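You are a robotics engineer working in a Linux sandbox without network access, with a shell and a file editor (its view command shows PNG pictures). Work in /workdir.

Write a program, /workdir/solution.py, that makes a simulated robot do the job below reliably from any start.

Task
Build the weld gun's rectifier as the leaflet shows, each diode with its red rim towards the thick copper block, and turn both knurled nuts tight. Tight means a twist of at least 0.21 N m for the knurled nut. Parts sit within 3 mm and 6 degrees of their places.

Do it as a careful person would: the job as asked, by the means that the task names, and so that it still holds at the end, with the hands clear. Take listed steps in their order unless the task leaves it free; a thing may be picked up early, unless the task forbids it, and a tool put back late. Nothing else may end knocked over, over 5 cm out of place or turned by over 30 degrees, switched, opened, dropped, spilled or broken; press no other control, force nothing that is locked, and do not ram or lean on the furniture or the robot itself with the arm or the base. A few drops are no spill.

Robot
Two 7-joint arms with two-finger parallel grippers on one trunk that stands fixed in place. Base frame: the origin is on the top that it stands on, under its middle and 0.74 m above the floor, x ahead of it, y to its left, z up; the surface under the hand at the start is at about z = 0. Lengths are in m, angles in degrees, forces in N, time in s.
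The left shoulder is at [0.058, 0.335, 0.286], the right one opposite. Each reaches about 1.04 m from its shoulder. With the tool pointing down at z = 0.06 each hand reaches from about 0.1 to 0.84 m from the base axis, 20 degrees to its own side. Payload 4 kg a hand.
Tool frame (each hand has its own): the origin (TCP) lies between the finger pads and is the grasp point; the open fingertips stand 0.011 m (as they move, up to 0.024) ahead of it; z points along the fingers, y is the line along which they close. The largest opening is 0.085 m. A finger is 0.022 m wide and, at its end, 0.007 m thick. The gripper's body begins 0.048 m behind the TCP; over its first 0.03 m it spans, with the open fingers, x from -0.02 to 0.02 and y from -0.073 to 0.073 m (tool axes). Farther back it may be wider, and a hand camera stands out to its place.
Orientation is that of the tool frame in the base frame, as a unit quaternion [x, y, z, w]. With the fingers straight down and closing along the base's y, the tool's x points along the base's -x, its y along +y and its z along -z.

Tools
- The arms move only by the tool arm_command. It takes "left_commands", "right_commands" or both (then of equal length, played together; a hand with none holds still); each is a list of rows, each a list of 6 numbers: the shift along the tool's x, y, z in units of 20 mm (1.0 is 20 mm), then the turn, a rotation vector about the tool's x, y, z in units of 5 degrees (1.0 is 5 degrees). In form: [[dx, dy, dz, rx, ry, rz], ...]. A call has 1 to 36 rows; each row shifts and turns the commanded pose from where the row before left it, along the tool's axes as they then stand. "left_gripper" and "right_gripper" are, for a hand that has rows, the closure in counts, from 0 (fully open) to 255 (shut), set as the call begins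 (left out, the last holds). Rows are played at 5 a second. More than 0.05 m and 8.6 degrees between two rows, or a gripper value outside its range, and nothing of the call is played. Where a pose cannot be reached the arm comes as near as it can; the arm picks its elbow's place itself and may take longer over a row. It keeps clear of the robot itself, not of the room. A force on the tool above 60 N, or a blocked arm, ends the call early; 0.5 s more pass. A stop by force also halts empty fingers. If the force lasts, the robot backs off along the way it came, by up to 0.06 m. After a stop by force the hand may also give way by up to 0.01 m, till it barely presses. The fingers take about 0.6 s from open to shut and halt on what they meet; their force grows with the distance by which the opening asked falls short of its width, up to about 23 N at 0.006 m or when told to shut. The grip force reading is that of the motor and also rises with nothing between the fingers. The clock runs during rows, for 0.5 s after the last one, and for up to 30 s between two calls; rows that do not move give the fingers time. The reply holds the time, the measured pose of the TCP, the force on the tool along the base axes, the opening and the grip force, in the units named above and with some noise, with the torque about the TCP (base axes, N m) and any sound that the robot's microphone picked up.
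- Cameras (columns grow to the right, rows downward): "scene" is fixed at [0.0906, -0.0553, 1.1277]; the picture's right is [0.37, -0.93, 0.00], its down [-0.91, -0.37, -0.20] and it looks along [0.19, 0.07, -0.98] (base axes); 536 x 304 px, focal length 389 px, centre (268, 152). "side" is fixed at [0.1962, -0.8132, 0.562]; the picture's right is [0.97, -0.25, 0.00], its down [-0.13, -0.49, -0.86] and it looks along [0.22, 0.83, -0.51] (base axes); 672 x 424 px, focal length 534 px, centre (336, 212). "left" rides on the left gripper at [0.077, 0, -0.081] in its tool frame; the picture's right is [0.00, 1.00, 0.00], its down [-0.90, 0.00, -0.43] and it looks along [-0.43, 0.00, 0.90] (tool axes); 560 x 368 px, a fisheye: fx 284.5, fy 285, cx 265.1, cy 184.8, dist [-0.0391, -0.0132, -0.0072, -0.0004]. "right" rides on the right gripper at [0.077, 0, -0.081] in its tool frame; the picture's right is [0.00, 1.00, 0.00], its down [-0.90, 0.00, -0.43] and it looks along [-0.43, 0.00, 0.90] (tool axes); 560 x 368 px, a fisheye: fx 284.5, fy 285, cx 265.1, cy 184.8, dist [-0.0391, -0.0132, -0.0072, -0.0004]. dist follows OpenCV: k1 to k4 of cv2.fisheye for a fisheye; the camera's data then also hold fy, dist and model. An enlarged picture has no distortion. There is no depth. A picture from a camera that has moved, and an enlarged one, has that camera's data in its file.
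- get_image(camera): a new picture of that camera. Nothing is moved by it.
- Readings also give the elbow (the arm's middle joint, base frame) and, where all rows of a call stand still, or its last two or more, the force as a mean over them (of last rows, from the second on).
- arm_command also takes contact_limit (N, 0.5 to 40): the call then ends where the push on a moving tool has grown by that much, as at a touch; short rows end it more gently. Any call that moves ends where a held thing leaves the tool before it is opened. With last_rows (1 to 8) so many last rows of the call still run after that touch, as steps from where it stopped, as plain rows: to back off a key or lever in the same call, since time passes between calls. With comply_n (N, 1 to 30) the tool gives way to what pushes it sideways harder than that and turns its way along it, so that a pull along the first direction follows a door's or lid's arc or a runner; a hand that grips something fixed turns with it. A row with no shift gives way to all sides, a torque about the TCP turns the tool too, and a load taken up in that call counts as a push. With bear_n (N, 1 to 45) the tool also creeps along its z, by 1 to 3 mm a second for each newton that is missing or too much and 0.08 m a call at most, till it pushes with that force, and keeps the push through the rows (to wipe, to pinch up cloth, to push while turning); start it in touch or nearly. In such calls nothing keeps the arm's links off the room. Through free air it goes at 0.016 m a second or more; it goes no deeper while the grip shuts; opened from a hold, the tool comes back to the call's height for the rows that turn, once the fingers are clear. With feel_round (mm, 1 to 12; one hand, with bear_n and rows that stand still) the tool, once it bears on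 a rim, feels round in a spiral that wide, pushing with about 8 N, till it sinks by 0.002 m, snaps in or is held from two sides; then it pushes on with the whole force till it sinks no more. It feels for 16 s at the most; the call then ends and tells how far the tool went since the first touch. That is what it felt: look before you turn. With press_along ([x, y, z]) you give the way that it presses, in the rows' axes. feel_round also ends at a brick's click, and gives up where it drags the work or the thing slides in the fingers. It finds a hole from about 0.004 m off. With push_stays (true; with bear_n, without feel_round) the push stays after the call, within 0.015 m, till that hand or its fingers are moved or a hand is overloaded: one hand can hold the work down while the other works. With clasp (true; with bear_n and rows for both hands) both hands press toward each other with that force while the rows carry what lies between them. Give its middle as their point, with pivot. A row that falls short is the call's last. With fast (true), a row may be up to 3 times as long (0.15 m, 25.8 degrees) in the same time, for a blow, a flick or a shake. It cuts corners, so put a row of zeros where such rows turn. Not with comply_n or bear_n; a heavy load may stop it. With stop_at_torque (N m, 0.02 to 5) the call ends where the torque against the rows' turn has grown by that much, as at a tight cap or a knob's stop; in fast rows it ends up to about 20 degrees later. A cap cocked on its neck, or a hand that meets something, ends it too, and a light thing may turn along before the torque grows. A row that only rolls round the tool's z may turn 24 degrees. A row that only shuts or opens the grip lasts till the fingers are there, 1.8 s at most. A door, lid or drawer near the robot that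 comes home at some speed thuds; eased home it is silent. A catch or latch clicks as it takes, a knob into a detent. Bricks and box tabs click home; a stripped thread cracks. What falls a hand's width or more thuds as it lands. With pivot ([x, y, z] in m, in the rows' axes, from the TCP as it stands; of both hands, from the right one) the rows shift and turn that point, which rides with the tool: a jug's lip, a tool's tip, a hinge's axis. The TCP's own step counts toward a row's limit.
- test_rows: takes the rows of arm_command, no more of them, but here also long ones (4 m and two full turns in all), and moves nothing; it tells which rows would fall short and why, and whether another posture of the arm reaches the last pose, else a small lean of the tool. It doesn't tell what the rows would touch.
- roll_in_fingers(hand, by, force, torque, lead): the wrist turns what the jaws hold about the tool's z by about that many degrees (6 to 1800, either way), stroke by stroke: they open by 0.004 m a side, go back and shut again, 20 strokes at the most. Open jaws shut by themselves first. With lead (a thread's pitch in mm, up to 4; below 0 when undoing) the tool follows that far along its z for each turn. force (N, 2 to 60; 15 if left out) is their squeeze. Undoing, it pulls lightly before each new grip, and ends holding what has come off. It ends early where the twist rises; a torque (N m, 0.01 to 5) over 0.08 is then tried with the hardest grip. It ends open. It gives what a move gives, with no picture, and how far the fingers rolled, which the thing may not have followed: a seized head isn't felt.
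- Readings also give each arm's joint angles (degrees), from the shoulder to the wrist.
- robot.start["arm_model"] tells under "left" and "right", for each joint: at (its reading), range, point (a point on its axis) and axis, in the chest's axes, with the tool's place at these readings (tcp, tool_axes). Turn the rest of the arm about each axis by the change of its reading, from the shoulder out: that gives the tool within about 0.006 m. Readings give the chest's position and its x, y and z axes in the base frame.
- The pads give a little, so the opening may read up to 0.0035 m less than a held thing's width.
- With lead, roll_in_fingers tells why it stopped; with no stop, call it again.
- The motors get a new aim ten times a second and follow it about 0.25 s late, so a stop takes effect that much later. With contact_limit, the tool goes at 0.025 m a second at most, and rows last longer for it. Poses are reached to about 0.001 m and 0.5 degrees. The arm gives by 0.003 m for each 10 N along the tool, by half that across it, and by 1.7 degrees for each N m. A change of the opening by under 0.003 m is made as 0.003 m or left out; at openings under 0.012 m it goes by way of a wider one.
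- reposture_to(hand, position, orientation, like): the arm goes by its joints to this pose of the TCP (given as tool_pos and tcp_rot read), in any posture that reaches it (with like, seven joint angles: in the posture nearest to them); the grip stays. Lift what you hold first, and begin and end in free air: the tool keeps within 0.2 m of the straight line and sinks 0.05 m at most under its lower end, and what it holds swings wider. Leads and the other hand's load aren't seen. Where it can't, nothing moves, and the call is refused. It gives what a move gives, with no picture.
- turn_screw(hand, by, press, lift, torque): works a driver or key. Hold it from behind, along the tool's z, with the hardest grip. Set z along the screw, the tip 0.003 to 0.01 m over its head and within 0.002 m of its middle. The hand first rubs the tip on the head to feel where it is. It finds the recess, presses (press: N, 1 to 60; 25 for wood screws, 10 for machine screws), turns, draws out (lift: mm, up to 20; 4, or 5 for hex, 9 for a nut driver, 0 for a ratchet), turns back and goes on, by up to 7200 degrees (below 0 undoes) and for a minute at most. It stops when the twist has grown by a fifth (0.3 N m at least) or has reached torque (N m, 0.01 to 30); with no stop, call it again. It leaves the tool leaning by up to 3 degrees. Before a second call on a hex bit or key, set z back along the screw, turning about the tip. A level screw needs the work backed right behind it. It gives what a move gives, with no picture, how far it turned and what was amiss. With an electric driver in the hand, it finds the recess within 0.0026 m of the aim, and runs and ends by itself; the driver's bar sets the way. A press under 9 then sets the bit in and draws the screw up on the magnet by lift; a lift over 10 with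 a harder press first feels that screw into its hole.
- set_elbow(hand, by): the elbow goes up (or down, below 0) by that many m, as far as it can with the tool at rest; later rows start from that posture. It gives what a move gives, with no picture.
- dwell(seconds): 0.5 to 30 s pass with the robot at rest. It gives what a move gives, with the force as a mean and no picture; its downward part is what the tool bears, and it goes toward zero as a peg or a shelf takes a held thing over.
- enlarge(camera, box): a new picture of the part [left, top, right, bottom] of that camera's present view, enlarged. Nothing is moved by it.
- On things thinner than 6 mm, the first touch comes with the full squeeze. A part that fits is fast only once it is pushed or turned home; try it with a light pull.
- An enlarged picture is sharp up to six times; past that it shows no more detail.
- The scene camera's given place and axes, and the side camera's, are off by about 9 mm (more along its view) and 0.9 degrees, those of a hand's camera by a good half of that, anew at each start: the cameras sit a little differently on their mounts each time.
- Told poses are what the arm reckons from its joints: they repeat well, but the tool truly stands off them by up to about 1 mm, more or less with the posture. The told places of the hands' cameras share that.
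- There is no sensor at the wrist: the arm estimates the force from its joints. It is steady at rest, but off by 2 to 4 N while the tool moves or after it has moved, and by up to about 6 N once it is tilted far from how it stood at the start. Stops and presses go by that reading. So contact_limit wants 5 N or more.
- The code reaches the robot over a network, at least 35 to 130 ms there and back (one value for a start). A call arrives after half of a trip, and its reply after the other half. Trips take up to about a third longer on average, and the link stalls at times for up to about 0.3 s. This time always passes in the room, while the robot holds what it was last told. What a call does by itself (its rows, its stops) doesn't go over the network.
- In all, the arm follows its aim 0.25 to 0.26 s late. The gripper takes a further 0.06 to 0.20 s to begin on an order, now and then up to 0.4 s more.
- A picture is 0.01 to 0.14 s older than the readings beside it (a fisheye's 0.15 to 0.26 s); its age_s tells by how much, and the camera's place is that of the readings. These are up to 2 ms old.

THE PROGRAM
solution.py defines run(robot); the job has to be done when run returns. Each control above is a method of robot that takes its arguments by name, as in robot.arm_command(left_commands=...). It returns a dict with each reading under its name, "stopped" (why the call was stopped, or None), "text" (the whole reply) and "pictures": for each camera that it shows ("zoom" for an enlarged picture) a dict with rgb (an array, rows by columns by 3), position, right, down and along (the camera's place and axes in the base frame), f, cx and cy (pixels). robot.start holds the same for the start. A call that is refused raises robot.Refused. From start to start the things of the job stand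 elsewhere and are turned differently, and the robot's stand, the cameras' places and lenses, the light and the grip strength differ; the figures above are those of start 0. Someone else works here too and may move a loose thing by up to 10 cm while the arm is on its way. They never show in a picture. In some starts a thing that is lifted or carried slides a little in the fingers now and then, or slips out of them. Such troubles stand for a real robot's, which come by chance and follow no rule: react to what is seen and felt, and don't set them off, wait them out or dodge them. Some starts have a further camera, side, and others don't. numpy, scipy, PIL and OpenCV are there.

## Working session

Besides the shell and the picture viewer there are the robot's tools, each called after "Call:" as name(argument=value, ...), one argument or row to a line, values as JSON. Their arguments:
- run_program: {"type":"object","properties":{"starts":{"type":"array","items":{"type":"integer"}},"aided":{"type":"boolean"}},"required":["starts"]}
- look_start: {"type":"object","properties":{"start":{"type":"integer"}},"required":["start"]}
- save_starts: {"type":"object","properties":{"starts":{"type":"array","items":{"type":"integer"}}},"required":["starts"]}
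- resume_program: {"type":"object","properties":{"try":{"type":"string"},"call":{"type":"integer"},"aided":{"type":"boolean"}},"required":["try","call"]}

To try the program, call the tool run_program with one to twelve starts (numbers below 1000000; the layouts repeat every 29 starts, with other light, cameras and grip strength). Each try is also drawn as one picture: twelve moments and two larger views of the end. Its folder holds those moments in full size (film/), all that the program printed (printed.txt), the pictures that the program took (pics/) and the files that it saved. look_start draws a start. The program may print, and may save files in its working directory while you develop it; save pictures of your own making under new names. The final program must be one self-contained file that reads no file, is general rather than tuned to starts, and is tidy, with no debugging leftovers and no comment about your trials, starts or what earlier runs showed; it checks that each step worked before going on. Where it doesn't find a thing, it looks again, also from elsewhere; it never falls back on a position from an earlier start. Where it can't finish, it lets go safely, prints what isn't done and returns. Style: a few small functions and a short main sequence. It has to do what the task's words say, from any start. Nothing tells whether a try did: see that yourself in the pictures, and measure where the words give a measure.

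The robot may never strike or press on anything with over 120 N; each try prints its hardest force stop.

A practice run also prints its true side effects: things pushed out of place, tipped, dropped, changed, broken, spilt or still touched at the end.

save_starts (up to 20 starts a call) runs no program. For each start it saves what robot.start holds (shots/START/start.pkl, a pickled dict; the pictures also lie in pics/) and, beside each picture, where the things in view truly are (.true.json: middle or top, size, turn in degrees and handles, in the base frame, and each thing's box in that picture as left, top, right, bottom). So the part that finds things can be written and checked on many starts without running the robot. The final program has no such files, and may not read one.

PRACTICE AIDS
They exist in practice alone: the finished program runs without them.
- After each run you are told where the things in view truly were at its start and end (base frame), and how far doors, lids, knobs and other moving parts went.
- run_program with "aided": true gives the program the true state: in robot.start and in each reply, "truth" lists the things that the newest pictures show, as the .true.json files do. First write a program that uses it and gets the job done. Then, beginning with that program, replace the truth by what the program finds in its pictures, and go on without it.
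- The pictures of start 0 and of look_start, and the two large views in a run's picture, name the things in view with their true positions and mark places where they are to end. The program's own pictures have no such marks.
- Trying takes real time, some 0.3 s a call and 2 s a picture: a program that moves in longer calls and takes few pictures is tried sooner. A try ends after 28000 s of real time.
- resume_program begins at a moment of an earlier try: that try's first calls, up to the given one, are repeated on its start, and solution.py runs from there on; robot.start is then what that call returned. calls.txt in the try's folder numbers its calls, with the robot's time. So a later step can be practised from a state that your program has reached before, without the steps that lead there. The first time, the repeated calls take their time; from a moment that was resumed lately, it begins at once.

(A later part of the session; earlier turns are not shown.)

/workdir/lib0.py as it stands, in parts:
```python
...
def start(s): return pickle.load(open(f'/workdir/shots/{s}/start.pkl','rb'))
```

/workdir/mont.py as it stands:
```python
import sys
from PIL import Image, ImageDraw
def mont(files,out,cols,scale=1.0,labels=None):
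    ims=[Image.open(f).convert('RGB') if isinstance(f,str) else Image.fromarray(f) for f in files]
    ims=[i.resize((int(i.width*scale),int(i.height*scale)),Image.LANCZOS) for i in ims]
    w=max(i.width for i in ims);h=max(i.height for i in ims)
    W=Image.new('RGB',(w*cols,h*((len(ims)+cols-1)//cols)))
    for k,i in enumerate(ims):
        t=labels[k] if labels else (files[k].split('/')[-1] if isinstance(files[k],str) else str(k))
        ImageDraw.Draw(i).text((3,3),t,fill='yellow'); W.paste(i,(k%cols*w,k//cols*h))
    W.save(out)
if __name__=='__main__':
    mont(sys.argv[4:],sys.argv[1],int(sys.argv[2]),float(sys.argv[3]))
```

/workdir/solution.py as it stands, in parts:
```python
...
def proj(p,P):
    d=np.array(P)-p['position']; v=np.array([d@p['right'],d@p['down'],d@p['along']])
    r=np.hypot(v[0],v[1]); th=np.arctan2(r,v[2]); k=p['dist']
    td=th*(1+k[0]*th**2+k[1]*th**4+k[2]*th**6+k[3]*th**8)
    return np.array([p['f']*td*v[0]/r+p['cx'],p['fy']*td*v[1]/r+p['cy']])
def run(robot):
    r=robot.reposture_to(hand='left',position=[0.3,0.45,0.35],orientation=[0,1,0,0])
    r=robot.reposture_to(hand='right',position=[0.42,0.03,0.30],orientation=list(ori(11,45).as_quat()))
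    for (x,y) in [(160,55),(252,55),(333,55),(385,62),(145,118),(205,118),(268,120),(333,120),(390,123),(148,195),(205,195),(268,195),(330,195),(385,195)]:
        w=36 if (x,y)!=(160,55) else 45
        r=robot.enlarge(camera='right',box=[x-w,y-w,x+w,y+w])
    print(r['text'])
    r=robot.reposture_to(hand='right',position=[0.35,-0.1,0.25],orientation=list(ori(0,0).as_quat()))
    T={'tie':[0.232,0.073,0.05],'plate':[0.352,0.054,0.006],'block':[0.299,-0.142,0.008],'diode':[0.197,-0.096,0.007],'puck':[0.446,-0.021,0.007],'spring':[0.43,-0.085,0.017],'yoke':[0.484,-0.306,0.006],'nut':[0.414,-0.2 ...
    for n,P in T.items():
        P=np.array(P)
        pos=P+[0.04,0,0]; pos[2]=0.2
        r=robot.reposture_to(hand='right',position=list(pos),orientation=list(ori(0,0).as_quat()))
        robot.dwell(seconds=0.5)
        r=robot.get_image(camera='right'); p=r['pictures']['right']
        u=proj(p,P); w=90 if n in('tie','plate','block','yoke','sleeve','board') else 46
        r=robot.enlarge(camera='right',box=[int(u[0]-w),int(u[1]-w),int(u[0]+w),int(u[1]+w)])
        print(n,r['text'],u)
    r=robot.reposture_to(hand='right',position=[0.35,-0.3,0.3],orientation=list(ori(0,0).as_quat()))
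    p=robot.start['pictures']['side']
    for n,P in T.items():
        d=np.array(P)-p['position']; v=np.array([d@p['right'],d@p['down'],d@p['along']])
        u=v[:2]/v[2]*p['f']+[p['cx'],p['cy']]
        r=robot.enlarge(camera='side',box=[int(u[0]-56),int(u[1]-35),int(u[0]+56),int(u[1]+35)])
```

View /workdir/tmp/m.png

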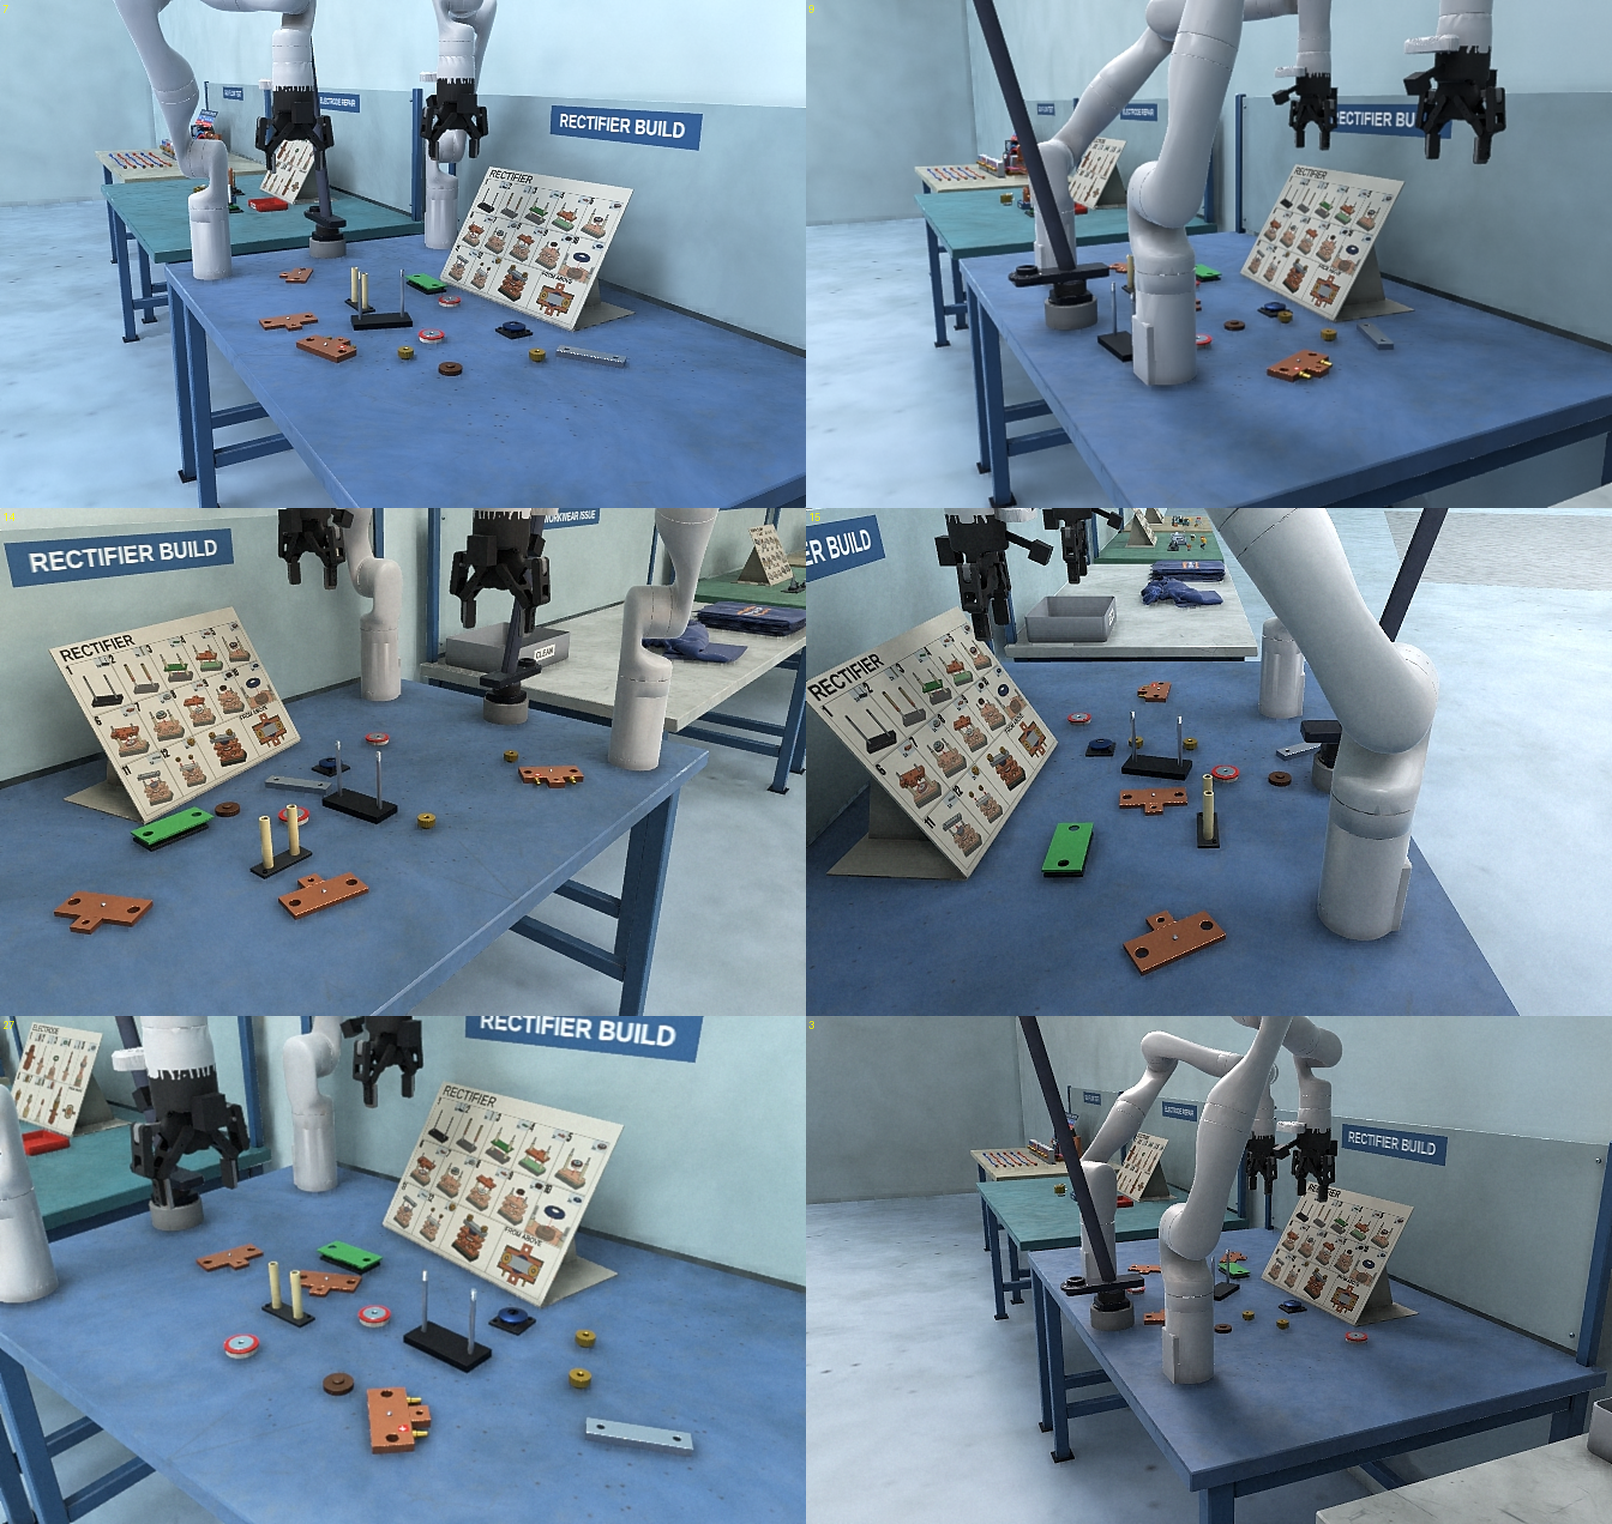

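```bash
cd /workdir; cat > base.py <<'E'
import numpy as np, cv2, pickle, time
from scipy.spatial.transform import Rotation as R
DOWN=R.from_quat([0,1,0,0])
def ori(yaw,pitch=0): return R.from_euler('z',yaw,degrees=True)*R.from_euler('y',-pitch,degrees=True)*DOWN
def proj(p,P):
    d=np.array(P)-p['position']; v=np.array([d@p['right'],d@p['down'],d@p['along']])
    if 'dist' not in p: return v[:2]/v[2]*p['f']+[p['cx'],p['cy']]
    r=np.hypot(v[0],v[1]); th=np.arctan2(r,v[2]); k=p['dist']
    td=th*(1+k[0]*th**2+k[1]*th**4+k[2]*th**6+k[3]*th**8)
    return np.array([p['f']*td*v[0]/r+p['cx'],p['fy']*td*v[1]/r+p['cy']])
class B:
    def __init__(s,robot):
        s.r=robot; s.last=dict(robot.start); s.log=[]
    def up(s,r):
        s.last.update(r); return r
    def pose(s,h): return np.array(s.last[h+'_tool_pos']),R.from_quat(s.last[h+'_tcp_rot'])
    def rows(s,h,p,Rm,step=0.045,turn=8,rv=None):
        p0,R0=s.pose(h); d=np.array(p)-p0; w=(Rm*R0.inv()).as_rotvec() if rv is None else np.radians(rv)
        n=max(1,int(np.ceil(max(np.linalg.norm(d)/step,np.degrees(np.linalg.norm(w))/turn))))
        out=[]
        for i in range(n):
            Ri=R.from_rotvec(w*i/n)*R0
            out.append(list(Ri.inv().apply(d/n)/0.02)+list(np.degrees(Ri.inv().apply(w/n))/5))
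        return [[float(x) for x in r] for r in out]
    def go(s,h,p,Rm,grip=None,step=0.045,turn=8,rest=2,rv=None,**k):
        rows=s.rows(h,p,Rm,step,turn,rv)+[[0]*6]*rest
        for i in range(0,len(rows),36):
            a={h+'_commands':rows[i:i+36]}
            if grip is not None: a[h+'_gripper']=int(grip)
            r=s.up(s.r.arm_command(**a,**k))
            if r['stopped']: break
        return r
    def grip(s,h,g,n=4): return s.up(s.r.arm_command(**{h+'_commands':[[0]*6]*n,h+'_gripper':int(g)}))
    def rep(s,h,p,Rm,**k): return s.up(s.r.reposture_to(hand=h,position=[float(x) for x in p],orientation=[float(x) for x in Rm.as_quat()],**k))
    def cam(s,h):
        p,Rm=s.pose(h); c=dict(s.r.start['pictures'][h]); p0=np.array(s.r.start[h+'_tool_pos']);R0=R.from_quat(s.r.start[h+'_tcp_rot'])
        D=Rm*R0.inv(); c['position']=p+D.apply(c['position']-p0)
        for k in('right','down','along'): c[k]=D.apply(c[k])
        return c
    def zoom(s,h,P,rad,tag=''):
        c=s.cam(h) if h in('left','right') else s.r.start['pictures'][h]
        u=proj(c,P); w=rad/np.linalg.norm(np.array(P)-c['position'])*c['f']
        H,W=c['rgb'].shape[:2]
        box=[int(max(0,u[0]-w)),int(max(0,u[1]-w)),int(min(W,u[0]+w)),int(min(H,u[1]+w))]
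        r=s.r.enlarge(camera=h,box=box)
        s.log.append(dict(tag=tag,hand=h,pic=r['pictures']['zoom'],box=box,state={k:v for k,v in s.last.items() if k not in('pictures','text')},keys=list(r)))
        return r
    def save(s): pickle.dump(s.log,open('log.pkl','wb'))
    def show(s,h,tag=''):
        l=s.last; print(tag,'t',l['t'],l[h+'_tool_pos'],l[h+'_tcp_rot'],'F',l[h+'_wrist_force'],'w',l[h+'_gripper_width'],l[h+'_gripper_force'],l[h+'_joint angles'],l['stopped'])
E
cat > e1.py <<'E'
def run(robot):
    b=B(robot); t0=time.time()
    b.rep('left',[0.3,0.45,0.35],DOWN)
    sd=robot.start['pictures']['side']
    z=np.array(sd['down']); al=np.array(sd['along']); rt=np.array(sd['right'])
    P=sd['position']+al*0.62+z*0.13+rt*0.12
    for nm,x in(('xz',-rt),('yz',al)):
        Rm=R.from_matrix(np.c_[x,np.cross(z,x),z])
        try: b.rep('right',P,Rm)
        except robot.Refused as e: print(e); continue
        b.grip('right',0); b.show('right',nm)
        b.zoom('side',P-z*0.11,0.15,nm)
    b.grip('right',170); b.zoom('side',P-z*0.11,0.15,'yz170')
    print('real',time.time()-t0)
    b.rep('right',[0.36,-0.38,0.2],ori(0))
    for g in(0,40,100,170,255):
        b.go('right',[0.36,-0.38,0.035],ori(0),grip=g); b.show('right',g)
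        r=b.go('right',[0.36,-0.38,0.0],ori(0),step=0.002,rest=0,contact_limit=6); b.show('right','touch')
        if g==0: print(r['text'])
        b.grip('right',g,3); b.show('right','rest')
    print('real',time.time()-t0)
    b.go('right',[0.36,-0.38,0.2],ori(0),grip=0)
    for p,Rm in(([0.1,-0.3,0.03],ori(0)),([0.09,0,0.03],ori(0)),([0.3,0.4,0.35],ori(0)),([0.9,-0.1,0.03],ori(0)),([0.4,-0.2,0.2],ori(100)),([0.4,-0.2,0.2],ori(-100))):
        r=robot.test_rows(right_commands=b.rows('right',p,Rm,step=0.2,turn=40)); print(p,{k:v for k,v in r.items()})
    print('real',time.time()-t0)
    b.save()
E
cat base.py e1.py > solution.py
```

```text
(no output)
```

Call:
run_program(
  starts=[0],
  aided=true,
)

```text
start 0: the program ran to its end; ended at 48 s after 32 calls; force stops 0; side effects: none; picture: runs/005_start0/film.png
truly, at the start (base frame, m): tie plate middle [0.232, 0.073, 0.056], turned 62.0 degrees; insulating sleeve middle [0.235, 0.219, 0.043], turned -90.0 degrees; insulating sleeve middle [0.235, 0.171, 0.043], turned -90.0 degrees; insulating board middle [0.43, 0.25, 0.016], turned -90.0 degrees; thin copper plate middle [0.352, 0.054, 0.006], turned 99.0 degrees; welding diode middle [0.182, 0.232, 0.007], turned 1.0 degrees; thick copper block middle [0.299, -0.142, 0.008], turned 103.0 degrees; welding diode middle [0.197, -0.096, 0.007], turned 123.0 degrees; thin copper plate middle [0.31, 0.467, 0.006], turned 20.0 degrees; thrust puck middle [0.446, -0.021, 0.007], turned 75.0 degrees; disc spring middle [0.43, -0.085, 0.017], turned -90.0 degrees; steel yoke middle [0.484, -0.306, 0.006], turned -108.0 degrees; knurled nut middle [0.414, -0.233, 0.009], turned -71.0 degrees; knurled nut middle [0.214, -0.302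, 0.009], turned -146.0 degrees; leaflet middle [0.63, 0.074, 0.133], turned -79.0 degrees
truly, at the end (base frame, m): tie plate middle [0.232, 0.073, 0.056], turned 62.0 degrees; insulating sleeve middle [0.235, 0.219, 0.043], turned -90.0 degrees; insulating sleeve middle [0.235, 0.171, 0.043], turned -90.0 degrees; insulating board middle [0.43, 0.25, 0.016], turned -90.0 degrees; thin copper plate middle [0.352, 0.054, 0.006], turned 99.0 degrees; welding diode middle [0.182, 0.232, 0.007], turned 1.0 degrees; thick copper block middle [0.299, -0.142, 0.008], turned 103.0 degrees; welding diode middle [0.197, -0.096, 0.007], turned 123.0 degrees; thin copper plate middle [0.31, 0.467, 0.006], turned 20.0 degrees; thrust puck middle [0.446, -0.021, 0.007], turned 75.0 degrees; disc spring middle [0.43, -0.085, 0.017], turned -90.0 degrees; steel yoke middle [0.484, -0.306, 0.006], turned -108.0 degrees; knurled nut middle [0.414, -0.233, 0.009], turned -71.0 degrees; knurled nut middle [0.214, -0.302, 0.009], turned -146.0 degrees
_z': [0.0, 0.012]}, {'name': 'knurled nut', 'centre': [0.414, -0.233, 0.009], 'size': [0.028, 0.028, 0.017], 'yaw': -71.0, 'tilt': 0, 'foot_top_z': [0.0, 0.017]}, {'name': 'knurled nut', 'centre': [0.214, -0.302, 0.009], 'size': [0.028, 0.028, 0.017], 'yaw': -146.0, 'tilt': 0, 'foot_top_z': [0.0, 0.017]}], 'pictures': {}}
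[0.4, -0.2, 0.2] {'stopped': None, 'text': 'every row is in reach', 'every row is in reach': '', 'truth': [{'name': 'tie plate', 'centre': [0.232, 0.073, 0.056], 'size': [0.116, 0.056, 0.111], 'yaw': 62.0, 'tilt': 0, 'foot_top_z': [0.0, 0.111]}, {'name': 'insulating sleeve', 'centre': [0.235, 0.219, 0.043], 'size': [0.014, 0.014, 0.075], 'yaw': -90.0, 'tilt': 0, 'foot_top_z': [0.006, 0.081]}, {'name': 'insulating sleeve', 'centre': [0.235, 0.171, 0.043], 'size': [0.014, 0.014, 0.075], 'yaw': -90.0, 'tilt': 0, 'foot_top_z': [0.006, 0.081]}, {'name': 'insulating board', 'centre': [0.43, 0.25, 0.016], 'size': [0.112, 0.052, 0.004], 'yaw': -90.0, 'tilt': 0, 'foot_top_z': [0.014, 0.018]}, {'name': 'thin copper plate', 'centre': [0.352, 0.054, 0.006], 'size': [0.108, 0.072, 0.012], 'yaw': 99.0, 'tilt': 0, 'foot_top_z': [0.0, 0.012]}, {'name': 'welding diode', 'centre': [0.182, 0.232, 0.007], 'size': [0.048, 0.048, 0.014], 'yaw': 1.0, 'tilt': 0, 'foot_top_z': [0.0, 0.014]}, {'name': 'thick copper block', 'centre': [0.299, -0.142, 0.008], 'size': [0.108, 0.072, 0.016], 'yaw': 103.0, 'tilt': 0, 'foot_top_z': [0.0, 0.016]}, {'name': 'welding diode', 'centre': [0.197, -0.096, 0.007], 'size': [0.048, 0.048, 0.014], 'yaw': 123.0, 'tilt': 0, 'foot_top_z': [0.0, 0.014]}, {'name': 'thin copper plate', 'centre': [0.31, 0.467, 0.006], 'size': [0.108, 0.072, 0.012], 'yaw': 20.0, 'tilt': 0, 'foot_top_z': [0.0, 0.012]}, {'name': 'thrust puck', 'centre': [0.446, -0.021, 0.007], 'size': [0.04, 0.04, 0.014], 'yaw': 75.0, 'tilt': 0, 'foot_top_z': [0.0, 0.014]}, {'name': 'disc spring', 'centre': [0.43, -0.085, 0.017], 'size': [0.044, 0.044, 0.006], 'yaw': -90.0, 'tilt': 0, 'foot_top_z': [0.014, 0.02]}, {'name': 'steel yoke', 'centre': [0.484, -0.306, 0.006], 'size': [0.116, 0.028, 0.012], 'yaw':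 -108.0, 'tilt': 0, 'foot_top_z': [0.0, 0.012]}, {'name': 'knurled nut', 'centre': [0.414, -0.233, 0.009], 'size': [0.028, 0.028, 0.017], 'yaw': -71.0, 'tilt': 0, 'foot_top_z': [0.0, 0.017]}, {'name': 'knurled nut', 'centre': [0.214, -0.302, 0.009], 'size': [0.028, 0.028, 0.017], 'yaw': -146.0, 'tilt': 0, 'foot_top_z': [0.0, 0.017]}], 'pictures': {}}
real 51.45596718788147
```

```bash
cd /workdir; d=$(ls -d runs/* | tail -1); echo $d; cat $d/printed.txt; ls $d $d/pics
```

```text
runs/005_start0
xz t 7.6 [0.43, -0.3917, 0.1338] [0.121, 0.957, -0.263, -0.033] F [-1.0, 1.2, -0.5] w 0.0853 0.1 [4.5, 32.4, -11.2, 108.8, 37.4, 61.8, 126.0] None
yz t 12.7 [0.4291, -0.3915, 0.1342] [0.763, 0.589, -0.211, 0.162] F [-1.0, 1.1, -0.8] w 0.0853 0.1 [41.3, 36.8, 42.5, 110.2, 6.8, 51.1, 67.8] None
real 17.13118886947632
0 t 21.9 [0.3591, -0.3799, 0.0354] [0.0, 1.0, -0.001, -0.002] F [0.7, -0.1, -0.3] w 0.0853 0.1 [120.8, -85.1, 82.5, 134.4, 81.0, 92.0, 104.3] None
touch t 25.5 [0.3603, -0.3798, 0.0108] [0.001, 1.0, 0.0, -0.002] F [0.6, -0.3, 1.3] w 0.0853 0.0 [120.9, -88.0, 86.2, 134.9, 85.7, 91.3, 104.0] stopped in row 15 (right hand): the force on the tool changed by as much as was asked; the commanded pose now lies on the row's line, as far along as the tool got
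t: 25.5
left_tool_pos: [0.3, 0.4501, 0.3499]
left_tcp_rot: [0.001, 1.0, -0.001, 0.002]
left_wrist_force: [-2.0, -0.1, -0.7]
left_ft_torque: [-0.13, -0.35, -0.07]
left_gripper_width: 0.0853
left_gripper_force: 0.0
left_joint angles: [-92.3, 42.4, -121.3, 102.9, 35.9, 100.0, 150.3]
left_elbow: [0.034, 0.609, 0.5999]
right_tool_pos: [0.3603, -0.3798, 0.0108]
right_tcp_rot: [0.001, 1.0, 0.0, -0.002]
right_wrist_force: [0.6, -0.3, 1.3]
right_ft_torque: [-0.08, 0.06, 0.1]
right_gripper_width: 0.0853
right_gripper_force: 0.0
right_joint angles: [120.9, -88.0, 86.2, 134.9, 85.7, 91.3, 104.0]
right_elbow: [0.286, -0.6849, 0.3069]
right joints allow a turn about the tool's z of: [280.0, -70.0]
chest position: [-0.0001, 0.0, 0.2858]
chest axes: [[1.0, 0.0, 0.0], [0.0, 1.0, 0.0], [0.0, 0.0, 1.0]]
stopped in row 15 (right hand): the force on the tool changed by as much as was asked; the commanded pose now lies on the row's line, as far along as the tool got
rest t 26.7 [0.3602, -0.3798, 0.0108] [0.001, 1.0, 0.0, -0.002] F [0.6, -0.2, 1.0] w 0.0853 0.2 [121.0, -88.0, 86.2, 134.9, 85.7, 91.3, 103.9] None
40 t 27.9 [0.3602, -0.3801, 0.0348] [0.0, 1.0, 0.002, 0.003] F [-0.3, -0.3, -1.2] w 0.0725 0.1 [120.4, -84.9, 82.8, 134.6, 81.5, 91.3, 104.5] None
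touch t 30.9 [0.3608, -0.3806, 0.0177] [0.001, 1.0, 0.0, 0.0] F [-0.4, -1.9, 7.0] w 0.0641 3.4 [120.7, -86.8, 85.5, 134.8, 84.5, 90.9, 104.2] stopped in row 13 (right hand): the force on the tool changed by as much as was asked; the commanded pose now lies on the row's line, as far along as the tool got
rest t 32.1 [0.3605, -0.3801, 0.0155] [0.001, 1.0, 0.0, 0.0] F [0.2, 0.5, 0.7] w 0.0725 0.1 [120.8, -87.0, 85.8, 134.9, 85.0, 90.9, 104.0] None
100 t 33.3 [0.36, -0.3798, 0.035] [0.001, 1.0, 0.0, 0.0] F [0.0, -0.1, -0.4] w 0.0516 0.1 [120.6, -84.4, 83.2, 134.4, 81.2, 91.0, 104.4] None
touch t 35.9 [0.3606, -0.3798, 0.0204] [0.001, 1.0, 0.0, 0.0] F [-0.8, 0.6, 0.5] w 0.0516 0.0 [120.7, -86.1, 85.4, 134.8, 83.9, 90.6, 104.2] stopped in row 10 (right hand): the force on the tool changed by as much as was asked; the commanded pose now lies on the row's line, as far along as the tool got
rest t 37.0 [0.3605, -0.3798, 0.0204] [0.001, 1.0, 0.0, 0.0] F [-0.9, 0.7, 0.3] w 0.0516 0.1 [120.7, -86.1, 85.4, 134.8, 83.9, 90.6, 104.2] None
170 t 38.2 [0.3594, -0.3803, 0.0353] [-0.004, 1.0, 0.0, 0.0] F [1.4, 0.0, -0.1] w 0.0287 0.0 [120.5, -84.2, 83.3, 134.5, 81.1, 90.7, 105.0] None
touch t 40.4 [0.3597, -0.38, 0.0236] [-0.004, 1.0, 0.0, 0.0] F [-1.1, 0.6, 1.2] w 0.0287 0.1 [120.6, -85.5, 85.1, 134.8, 83.3, 90.3, 104.7] stopped in row 8 (right hand): the force on the tool changed by as much as was asked; the commanded pose now lies on the row's line, as far along as the tool got
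rest t 41.6 [0.3596, -0.3801, 0.0236] [-0.004, 1.0, 0.0, 0.0] F [-1.3, 0.4, 1.2] w 0.0287 0.1 [120.6, -85.5, 85.1, 134.9, 83.3, 90.4, 104.7] None
255 t 42.7 [0.3596, -0.38, 0.0349] [0.001, 1.0, 0.0, 0.0] F [-0.9, -0.4, -0.4] w 0.0 19.3 [120.5, -84.0, 83.5, 134.5, 81.2, 90.4, 104.5] None
touch t 45.0 [0.3602, -0.38, 0.0238] [0.001, 1.0, 0.0, 0.0] F [-0.1, 0.6, 0.3] w 0.0 18.3 [120.6, -85.3, 85.2, 134.7, 83.3, 90.1, 104.4] stopped in row 8 (right hand): the force on the tool changed by as much as was asked; the commanded pose now lies on the row's line, as far along as the tool got
rest t 46.1 [0.3601, -0.3801, 0.0238] [0.001, 1.0, 0.0, 0.0] F [-0.3, 0.5, 0.1] w 0.0 18.2 [120.6, -85.3, 85.2, 134.7, 83.3, 90.1, 104.4] None
real 46.43333911895752
[0.1, -0.3, 0.03] {'stopped': None, 'text': "right hand would fall short: row 1, 2 (row 1: the arm would meet the robot's body; short by 0.031 m and 0.0 degrees; no clear posture reaches the last pose from here)", 'right hand would fall short': "row 1, 2 (row 1: the arm would meet the robot's body; short by 0.031 m and 0.0 degrees; no clear posture reaches the last pose from here)", 'truth': [{'name': 'tie plate', 'centre': [0.232, 0.073, 0.056], 'size': [0.116, 0.056, 0.111], 'yaw': 62.0, 'tilt': 0, 'foot_top_z': [0.0, 0.111]}, {'name': 'insulating sleeve', 'centre': [0.235, 0.219, 0.043], 'size': [0.014, 0.014, 0.075], 'yaw': -90.0, 'tilt': 0, 'foot_top_z': [0.006, 0.081]}, {'name': 'insulating sleeve', 'centre': [0.235, 0.171, 0.043], 'size': [0.014, 0.014, 0.075], 'yaw': -90.0, 'tilt': 0, 'foot_top_z': [0.006, 0.081]}, {'name': 'insulating board', 'centre': [0.43, 0.25, 0.016], 'size': [0.112, 0.052, 0.004], 'yaw': -90.0, 'tilt': 0, 'foot_top_z': [0.014, 0.018]}, {'name': 'thin copper plate', 'centre': [0.352, 0.054, 0.006], 'size':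 [0.108, 0.072, 0.012], 'yaw': 99.0, 'tilt': 0, 'foot_top_z': [0.0, 0.012]}, {'name': 'welding diode', 'centre': [0.182, 0.232, 0.007], 'size': [0.048, 0.048, 0.014], 'yaw': 1.0, 'tilt': 0, 'foot_top_z': [0.0, 0.014]}, {'name': 'thick copper block', 'centre': [0.299, -0.142, 0.008], 'size': [0.108, 0.072, 0.016], 'yaw': 103.0, 'tilt': 0, 'foot_top_z': [0.0, 0.016]}, {'name': 'welding diode', 'centre': [0.197, -0.096, 0.007], 'size': [0.048, 0.048, 0.014], 'yaw': 123.0, 'tilt': 0, 'foot_top_z': [0.0, 0.014]}, {'name': 'thin copper plate', 'centre': [0.31, 0.467, 0.006], 'size': [0.108, 0.072, 0.012], 'yaw': 20.0, 'tilt': 0, 'foot_top_z': [0.0, 0.012]}, {'name': 'thrust puck', 'centre': [0.446, -0.021, 0.007], 'size': [0.04, 0.04, 0.014], 'yaw': 75.0, 'tilt': 0, 'foot_top_z': [0.0, 0.014]}, {'name': 'disc spring', 'centre': [0.43, -0.085, 0.017], 'size': [0.044, 0.044, 0.006], 'yaw': -90.0, 'tilt': 0, 'foot_top_z': [0.014, 0.02]}, {'name': 'steel yoke', 'centre': [0.484, -0.306, 0.006], 'size': [0.116, 0.028, 0.012], 'yaw': -108.0, 'tilt': 0, 'foot_top_z': [0.0, 0.012]}, {'name': 'knurled nut', 'centre': [0.414, -0.233, 0.009], 'size': [0.028, 0.028, 0.017], 'yaw': -71.0, 'tilt': 0, 'foot_top_z': [0.0, 0.017]}, {'name': 'knurled nut', 'centre': [0.214, -0.302, 0.009], 'size': [0.028, 0.028, 0.017], 'yaw': -146.0, 'tilt': 0, 'foot_top_z': [0.0, 0.017]}], 'pictures': {}}
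[0.09, 0, 0.03] {'stopped': None, 'text': 'right hand would fall short: row 2, 3 (row 2: joint 1, 4 at its end (1 is at the shoulder); short by 0.021 m and 0.0 degrees; no clear posture reaches the last pose from here; it does with the tool turned by [-11.0, 11.0, 0.0] degrees about the base axes)', 'right hand would fall short': 'row 2, 3 (row 2: joint 1, 4 at its end (1 is at the shoulder); short by 0.021 m and 0.0 degrees; no clear posture reaches the last pose from here; it does with the tool turned by [-11.0, 11.0, 0.0] degrees about the base axes)', 'truth': [{'name': 'tie plate', 'centre': [0.232, 0.073, 0.056], 'size': [0.116, 0.056, 0.111], 'yaw': 62.0, 'tilt': 0, 'foot_top_z': [0.0, 0.111]}, {'name': 'insulating sleeve', 'centre': [0.235, 0.219, 0.043], 'size': [0.014, 0.014, 0.075], 'yaw': -90.0, 'tilt': 0, 'foot_top_z': [0.006, 0.081]}, {'name': 'insulating sleeve', 'centre': [0.235, 0.171, 0.043], 'size': [0.014, 0.014, 0.075], 'yaw': -90.0, 'tilt': 0, 'foot_top_z': [0.006, 0.081]}, {'name': 'insulating board', 'centre': [0.43, 0.25, 0.016], 'size': [0.112, 0.052, 0.004], 'yaw': -90.0, 'tilt': 0, 'foot_top_z': [0.014, 0.018]}, {'name': 'thin copper plate', 'centre': [0.352, 0.054, 0.006], 'size': [0.108, 0.072, 0.012], 'yaw': 99.0, 'tilt': 0, 'foot_top_z': [0.0, 0.012]}, {'name': 'welding diode', 'centre': [0.182, 0.232, 0.007], 'size': [0.048, 0.048, 0.014], 'yaw': 1.0, 'tilt': 0, 'foot_top_z': [0.0, 0.014]}, {'name': 'thick copper block', 'centre': [0.299, -0.142, 0.008], 'size': [0.108, 0.072, 0.016], 'yaw': 103.0, 'tilt': 0, 'foot_top_z': [0.0, 0.016]}, {'name': 'welding diode', 'centre': [0.197, -0.096, 0.007], 'size': [0.048, 0.048, 0.014], 'yaw': 123.0, 'tilt': 0, 'foot_top_z': [0.0, 0.014]}, {'name': 'thin copper plate', 'centre': [0.31, 0.467, 0.006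], 'size': [0.108, 0.072, 0.012], 'yaw': 20.0, 'tilt': 0, 'foot_top_z': [0.0, 0.012]}, {'name': 'thrust puck', 'centre': [0.446, -0.021, 0.007], 'size': [0.04, 0.04, 0.014], 'yaw': 75.0, 'tilt': 0, 'foot_top_z': [0.0, 0.014]}, {'name': 'disc spring', 'centre': [0.43, -0.085, 0.017], 'size': [0.044, 0.044, 0.006], 'yaw': -90.0, 'tilt': 0, 'foot_top_z': [0.014, 0.02]}, {'name': 'steel yoke', 'centre': [0.484, -0.306, 0.006], 'size': [0.116, 0.028, 0.012], 'yaw': -108.0, 'tilt': 0, 'foot_top_z': [0.0, 0.012]}, {'name': 'knurled nut', 'centre': [0.414, -0.233, 0.009], 'size': [0.028, 0.028, 0.017], 'yaw': -71.0, 'tilt': 0, 'foot_top_z': [0.0, 0.017]}, {'name': 'knurled nut', 'centre': [0.214, -0.302, 0.009], 'size': [0.028, 0.028, 0.017], 'yaw': -146.0, 'tilt': 0, 'foot_top_z': [0.0, 0.017]}], 'pictures': {}}
[0.3, 0.4, 0.35] {'stopped': None, 'text': 'right hand would fall short: row 2, 3, 4 (row 2: joint 1 at its end (1 is at the shoulder); short by 0.037 m and 0.0 degrees; no clear posture reaches the last pose from here)', 'right hand would fall short': 'row 2, 3, 4 (row 2: joint 1 at its end (1 is at the shoulder); short by 0.037 m and 0.0 degrees; no clear posture reaches the last pose from here)', 'truth': [{'name': 'tie plate', 'centre': [0.232, 0.073, 0.056], 'size': [0.116, 0.056, 0.111], 'yaw': 62.0, 'tilt': 0, 'foot_top_z': [0.0, 0.111]}, {'name': 'insulating sleeve', 'centre': [0.235, 0.219, 0.043], 'size': [0.014, 0.014, 0.075], 'yaw': -90.0, 'tilt': 0, 'foot_top_z': [0.006, 0.081]}, {'name': 'insulating sleeve', 'centre': [0.235, 0.171, 0.043], 'size': [0.014, 0.014, 0.075], 'yaw': -90.0, 'tilt': 0, 'foot_top_z': [0.006, 0.081]}, {'name': 'insulating board', 'centre': [0.43, 0.25, 0.016], 'size': [0.112, 0.052, 0.004], 'yaw': -90.0, 'tilt': 0, 'foot_top_z': [0.014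, 0.018]}, {'name': 'thin copper plate', 'centre': [0.352, 0.054, 0.006], 'size': [0.108, 0.072, 0.012], 'yaw': 99.0, 'tilt': 0, 'foot_top_z': [0.0, 0.012]}, {'name': 'welding diode', 'centre': [0.182, 0.232, 0.007], 'size': [0.048, 0.048, 0.014], 'yaw': 1.0, 'tilt': 0, 'foot_top_z': [0.0, 0.014]}, {'name': 'thick copper block', 'centre': [0.299, -0.142, 0.008], 'size': [0.108, 0.072, 0.016], 'yaw': 103.0, 'tilt': 0, 'foot_top_z': [0.0, 0.016]}, {'name': 'welding diode', 'centre': [0.197, -0.096, 0.007], 'size': [0.048, 0.048, 0.014], 'yaw': 123.0, 'tilt': 0, 'foot_top_z': [0.0, 0.014]}, {'name': 'thin copper plate', 'centre': [0.31, 0.467, 0.006], 'size': [0.108, 0.072, 0.012], 'yaw': 20.0, 'tilt': 0, 'foot_top_z': [0.0, 0.012]}, {'name': 'thrust puck', 'centre': [0.446, -0.021, 0.007], 'size': [0.04, 0.04, 0.014], 'yaw': 75.0, 'tilt': 0, 'foot_top_z': [0.0, 0.014]}, {'name': 'disc spring', 'centre': [0.43, -0.085, 0.017], 'size': [0.044, 0.044, 0.006], 'yaw': -90.0, 'tilt': 0, 'foot_top_z': [0.014, 0.02]}, {'name': 'steel yoke', 'centre': [0.484, -0.306, 0.006], 'size': [0.116, 0.028, 0.012], 'yaw': -108.0, 'tilt': 0, 'foot_top_z': [0.0, 0.012]}, {'name': 'knurled nut', 'centre': [0.414, -0.233, 0.009], 'size': [0.028, 0.028, 0.017], 'yaw': -71.0, 'tilt': 0, 'foot_top_z': [0.0, 0.017]}, {'name': 'knurled nut', 'centre': [0.214, -0.302, 0.009], 'size': [0.028, 0.028, 0.017], 'yaw': -146.0, 'tilt': 0, 'foot_top_z': [0.0, 0.017]}], 'pictures': {}}
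[0.9, -0.1, 0.03] {'stopped': None, 'text': 'right hand would fall short: row 3, 4 (row 3: joint 1 at its end (1 is at the shoulder); short by 0.03 m and 0.0 degrees; no clear posture reaches the last pose from here)', 'right hand would fall short': 'row 3, 4 (row 3: joint 1 at its end (1 is at the shoulder); short by 0.03 m and 0.0 degrees; no clear posture reaches the last pose from here)', 'truth': [{'name': 'tie plate', 'centre': [0.232, 0.073, 0.056], 'size': [0.116, 0.056, 0.111], 'yaw': 62.0, 'tilt': 0, 'foot_top_z': [0.0, 0.111]}, {'name': 'insulating sleeve', 'centre': [0.235, 0.219, 0.043], 'size': [0.014, 0.014, 0.075], 'yaw': -90.0, 'tilt': 0, 'foot_top_z': [0.006, 0.081]}, {'name': 'insulating sleeve', 'centre': [0.235, 0.171, 0.043], 'size': [0.014, 0.014, 0.075], 'yaw': -90.0, 'tilt': 0, 'foot_top_z': [0.006, 0.081]}, {'name': 'insulating board', 'centre': [0.43, 0.25, 0.016], 'size': [0.112, 0.052, 0.004], 'yaw': -90.0, 'tilt': 0, 'foot_top_z': [0.014, 0.018]}, {'name': 'thin copper plate', 'centre': [0.352, 0.054, 0.006], 'size': [0.108, 0.072, 0.012], 'yaw': 99.0, 'tilt': 0, 'foot_top_z': [0.0, 0.012]}, {'name': 'welding diode', 'centre': [0.182, 0.232, 0.007], 'size': [0.048, 0.048, 0.014], 'yaw': 1.0, 'tilt': 0, 'foot_top_z': [0.0, 0.014]}, {'name': 'thick copper block', 'centre': [0.299, -0.142, 0.008], 'size': [0.108, 0.072, 0.016], 'yaw': 103.0, 'tilt': 0, 'foot_top_z': [0.0, 0.016]}, {'name': 'welding diode', 'centre': [0.197, -0.096, 0.007], 'size': [0.048, 0.048, 0.014], 'yaw': 123.0, 'tilt': 0, 'foot_top_z': [0.0, 0.014]}, {'name': 'thin copper plate', 'centre': [0.31, 0.467, 0.006], 'size': [0.108, 0.072, 0.012], 'yaw': 20.0, 'tilt': 0, 'foot_top_z': [0.0, 0.012]}, {'name': 'thrust puck', 'centre': [0.446, -0.021, 0.007], 'size': [0.04, 0.04,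 0.014], 'yaw': 75.0, 'tilt': 0, 'foot_top_z': [0.0, 0.014]}, {'name': 'disc spring', 'centre': [0.43, -0.085, 0.017], 'size': [0.044, 0.044, 0.006], 'yaw': -90.0, 'tilt': 0, 'foot_top_z': [0.014, 0.02]}, {'name': 'steel yoke', 'centre': [0.484, -0.306, 0.006], 'size': [0.116, 0.028, 0.012], 'yaw': -108.0, 'tilt': 0, 'foot_top_z': [0.0, 0.012]}, {'name': 'knurled nut', 'centre': [0.414, -0.233, 0.009], 'size': [0.028, 0.028, 0.017], 'yaw': -71.0, 'tilt': 0, 'foot_top_z': [0.0, 0.017]}, {'name': 'knurled nut', 'centre': [0.214, -0.302, 0.009], 'size': [0.028, 0.028, 0.017], 'yaw': -146.0, 'tilt': 0, 'foot_top_z': [0.0, 0.017]}], 'pictures': {}}
[0.4, -0.2, 0.2] {'stopped': None, 'text': 'right hand would fall short: row 3 (row 3: joint 6, 7 at its end (1 is at the shoulder); short by 0.009 m and 5.0 degrees; another posture of the arm reaches the last pose)', 'right hand would fall short': 'row 3 (row 3: joint 6, 7 at its end (1 is at the shoulder); short by 0.009 m and 5.0 degrees; another posture of the arm reaches the last pose)', 'truth': [{'name': 'tie plate', 'centre': [0.232, 0.073, 0.056], 'size': [0.116, 0.056, 0.111], 'yaw': 62.0, 'tilt': 0, 'foot_top_z': [0.0, 0.111]}, {'name': 'insulating sleeve', 'centre': [0.235, 0.219, 0.043], 'size': [0.014, 0.014, 0.075], 'yaw': -90.0, 'tilt': 0, 'foot_top_z': [0.006, 0.081]}, {'name': 'insulating sleeve', 'centre': [0.235, 0.171, 0.043], 'size': [0.014, 0.014, 0.075], 'yaw': -90.0, 'tilt': 0, 'foot_top_z': [0.006, 0.081]}, {'name': 'insulating board', 'centre': [0.43, 0.25, 0.016], 'size': [0.112, 0.052, 0.004], 'yaw': -90.0, 'tilt': 0, 'foot_top_z': [0.014, 0.018]}, {'name': 'thin copper plate', 'centre': [0.352, 0.054, 0.006], 'size': [0.108, 0.072, 0.012], 'yaw': 99.0, 'tilt': 0, 'foot_top_z': [0.0, 0.012]}, {'name':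 'welding diode', 'centre': [0.182, 0.232, 0.007], 'size': [0.048, 0.048, 0.014], 'yaw': 1.0, 'tilt': 0, 'foot_top_z': [0.0, 0.014]}, {'name': 'thick copper block', 'centre': [0.299, -0.142, 0.008], 'size': [0.108, 0.072, 0.016], 'yaw': 103.0, 'tilt': 0, 'foot_top_z': [0.0, 0.016]}, {'name': 'welding diode', 'centre': [0.197, -0.096, 0.007], 'size': [0.048, 0.048, 0.014], 'yaw': 123.0, 'tilt': 0, 'foot_top_z': [0.0, 0.014]}, {'name': 'thin copper plate', 'centre': [0.31, 0.467, 0.006], 'size': [0.108, 0.072, 0.012], 'yaw': 20.0, 'tilt': 0, 'foot_top_z': [0.0, 0.012]}, {'name': 'thrust puck', 'centre': [0.446, -0.021, 0.007], 'size': [0.04, 0.04, 0.014], 'yaw': 75.0, 'tilt': 0, 'foot_top_z': [0.0, 0.014]}, {'name': 'disc spring', 'centre': [0.43, -0.085, 0.017], 'size': [0.044, 0.044, 0.006], 'yaw': -90.0, 'tilt': 0, 'foot_top_z': [0.014, 0.02]}, {'name': 'steel yoke', 'centre': [0.484, -0.306, 0.006], 'size': [0.116, 0.028, 0.012], 'yaw': -108.0, 'tilt': 0, 'foot_top_z': [0.0, 0.012]}, {'name': 'knurled nut', 'centre': [0.414, -0.233, 0.009], 'size': [0.028, 0.028, 0.017], 'yaw': -71.0, 'tilt': 0, 'foot_top_z': [0.0, 0.017]}, {'name': 'knurled nut', 'centre': [0.214, -0.302, 0.009], 'size': [0.028, 0.028, 0.017], 'yaw': -146.0, 'tilt': 0, 'foot_top_z': [0.0, 0.017]}], 'pictures': {}}
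[0.4, -0.2, 0.2] {'stopped': None, 'text': 'every row is in reach', 'every row is in reach': '', 'truth': [{'name': 'tie plate', 'centre': [0.232, 0.073, 0.056], 'size': [0.116, 0.056, 0.111], 'yaw': 62.0, 'tilt': 0, 'foot_top_z': [0.0, 0.111]}, {'name': 'insulating sleeve', 'centre': [0.235, 0.219, 0.043], 'size': [0.014, 0.014, 0.075], 'yaw': -90.0, 'tilt': 0, 'foot_top_z': [0.006, 0.081]}, {'name': 'insulating sleeve', 'centre': [0.235, 0.171, 0.043], 'size': [0.014, 0.014, 0.075], 'yaw': -90.0, 'tilt': 0, 'foot_top_z': [0.006, 0.081]}, {'name': 'insulating board', 'centre': [0.43, 0.25, 0.016], 'size': [0.112, 0.052, 0.004], 'yaw': -90.0, 'tilt': 0, 'foot_top_z': [0.014, 0.018]}, {'name': 'thin copper plate', 'centre': [0.352, 0.054, 0.006], 'size': [0.108, 0.072, 0.012], 'yaw': 99.0, 'tilt': 0, 'foot_top_z': [0.0, 0.012]}, {'name': 'welding diode', 'centre': [0.182, 0.232, 0.007], 'size': [0.048, 0.048, 0.014], 'yaw': 1.0, 'tilt': 0, 'foot_top_z': [0.0, 0.014]}, {'name': 'thick copper block', 'centre': [0.299, -0.142, 0.008], 'size': [0.108, 0.072, 0.016], 'yaw': 103.0, 'tilt': 0, 'foot_top_z': [0.0, 0.016]}, {'name': 'welding diode', 'centre': [0.197, -0.096, 0.007], 'size': [0.048, 0.048, 0.014], 'yaw': 123.0, 'tilt': 0, 'foot_top_z': [0.0, 0.014]}, {'name': 'thin copper plate', 'centre': [0.31, 0.467, 0.006], 'size': [0.108, 0.072, 0.012], 'yaw': 20.0, 'tilt': 0, 'foot_top_z': [0.0, 0.012]}, {'name': 'thrust puck', 'centre': [0.446, -0.021, 0.007], 'size': [0.04, 0.04, 0.014], 'yaw': 75.0, 'tilt': 0, 'foot_top_z': [0.0, 0.014]}, {'name': 'disc spring', 'centre': [0.43, -0.085, 0.017], 'size': [0.044, 0.044, 0.006], 'yaw': -90.0, 'tilt': 0, 'foot_top_z': [0.014, 0.02]}, {'name': 'steel yoke', 'centre': [0.484, -0.306, 0.006], 'size': [0.116, 0.028, 0.012], 'yaw':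 -108.0, 'tilt': 0, 'foot_top_z': [0.0, 0.012]}, {'name': 'knurled nut', 'centre': [0.414, -0.233, 0.009], 'size': [0.028, 0.028, 0.017], 'yaw': -71.0, 'tilt': 0, 'foot_top_z': [0.0, 0.017]}, {'name': 'knurled nut', 'centre': [0.214, -0.302, 0.009], 'size': [0.028, 0.028, 0.017], 'yaw': -146.0, 'tilt': 0, 'foot_top_z': [0.0, 0.017]}], 'pictures': {}}
real 51.45596718788147
runs/005_start0:
calls.txt
film
film.png
log.pkl
pics
printed.txt
solution.py

runs/005_start0/pics:
000_left.json
000_left.png
000_right.json
000_right.png
000_scene.json
000_scene.png
000_side.json
000_side.png
005_zoom.json
005_zoom.png
009_zoom.json
009_zoom.png
011_zoom.json
011_zoom.png
```

```bash
cd /workdir; python3 - <<'E'
from base import *
from mont import mont
L=pickle.load(open('runs/005_start0/log.pkl','rb'))
print(L[0]['keys'])
ims=[]
for e in L[:3]:
    p=e['pic']; im=cv2.resize(p['rgb'],None,fx=2,fy=2,interpolation=cv2.INTER_CUBIC)
    P=np.array(e['state']['right_tool_pos']);Rm=R.from_quat(e['state']['right_tcp_rot'])
    ax=0 if e['tag']=='xz' else 1
    for z in np.arange(0.02,-0.3,-0.02):
        for x in np.arange(-0.12,0.121,0.02):
            q=np.zeros(3);q[ax]=x;q[2]=z
            u=proj(p,P+Rm.apply(q))*2+.5
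            cv2.circle(im,tuple(int(v) for v in u),3 if abs(x)<1e-6 and abs(z)<1e-6 else 1,(255,0,0) if x>=-1e-6 else (255,255,0),-1)
            if abs(x-0.12)<1e-6: cv2.putText(im,f'{z*1000:.0f}',tuple(int(v) for v in u),0,.4,(255,255,0))
    ims.append(im[:,330:1000])
mont(ims[:2],'tmp/m.png',2)
E
```

```text
['stopped', 'text', '1.67 times; it has an f, cx and cy of its own', 'truth', 'pictures']
```

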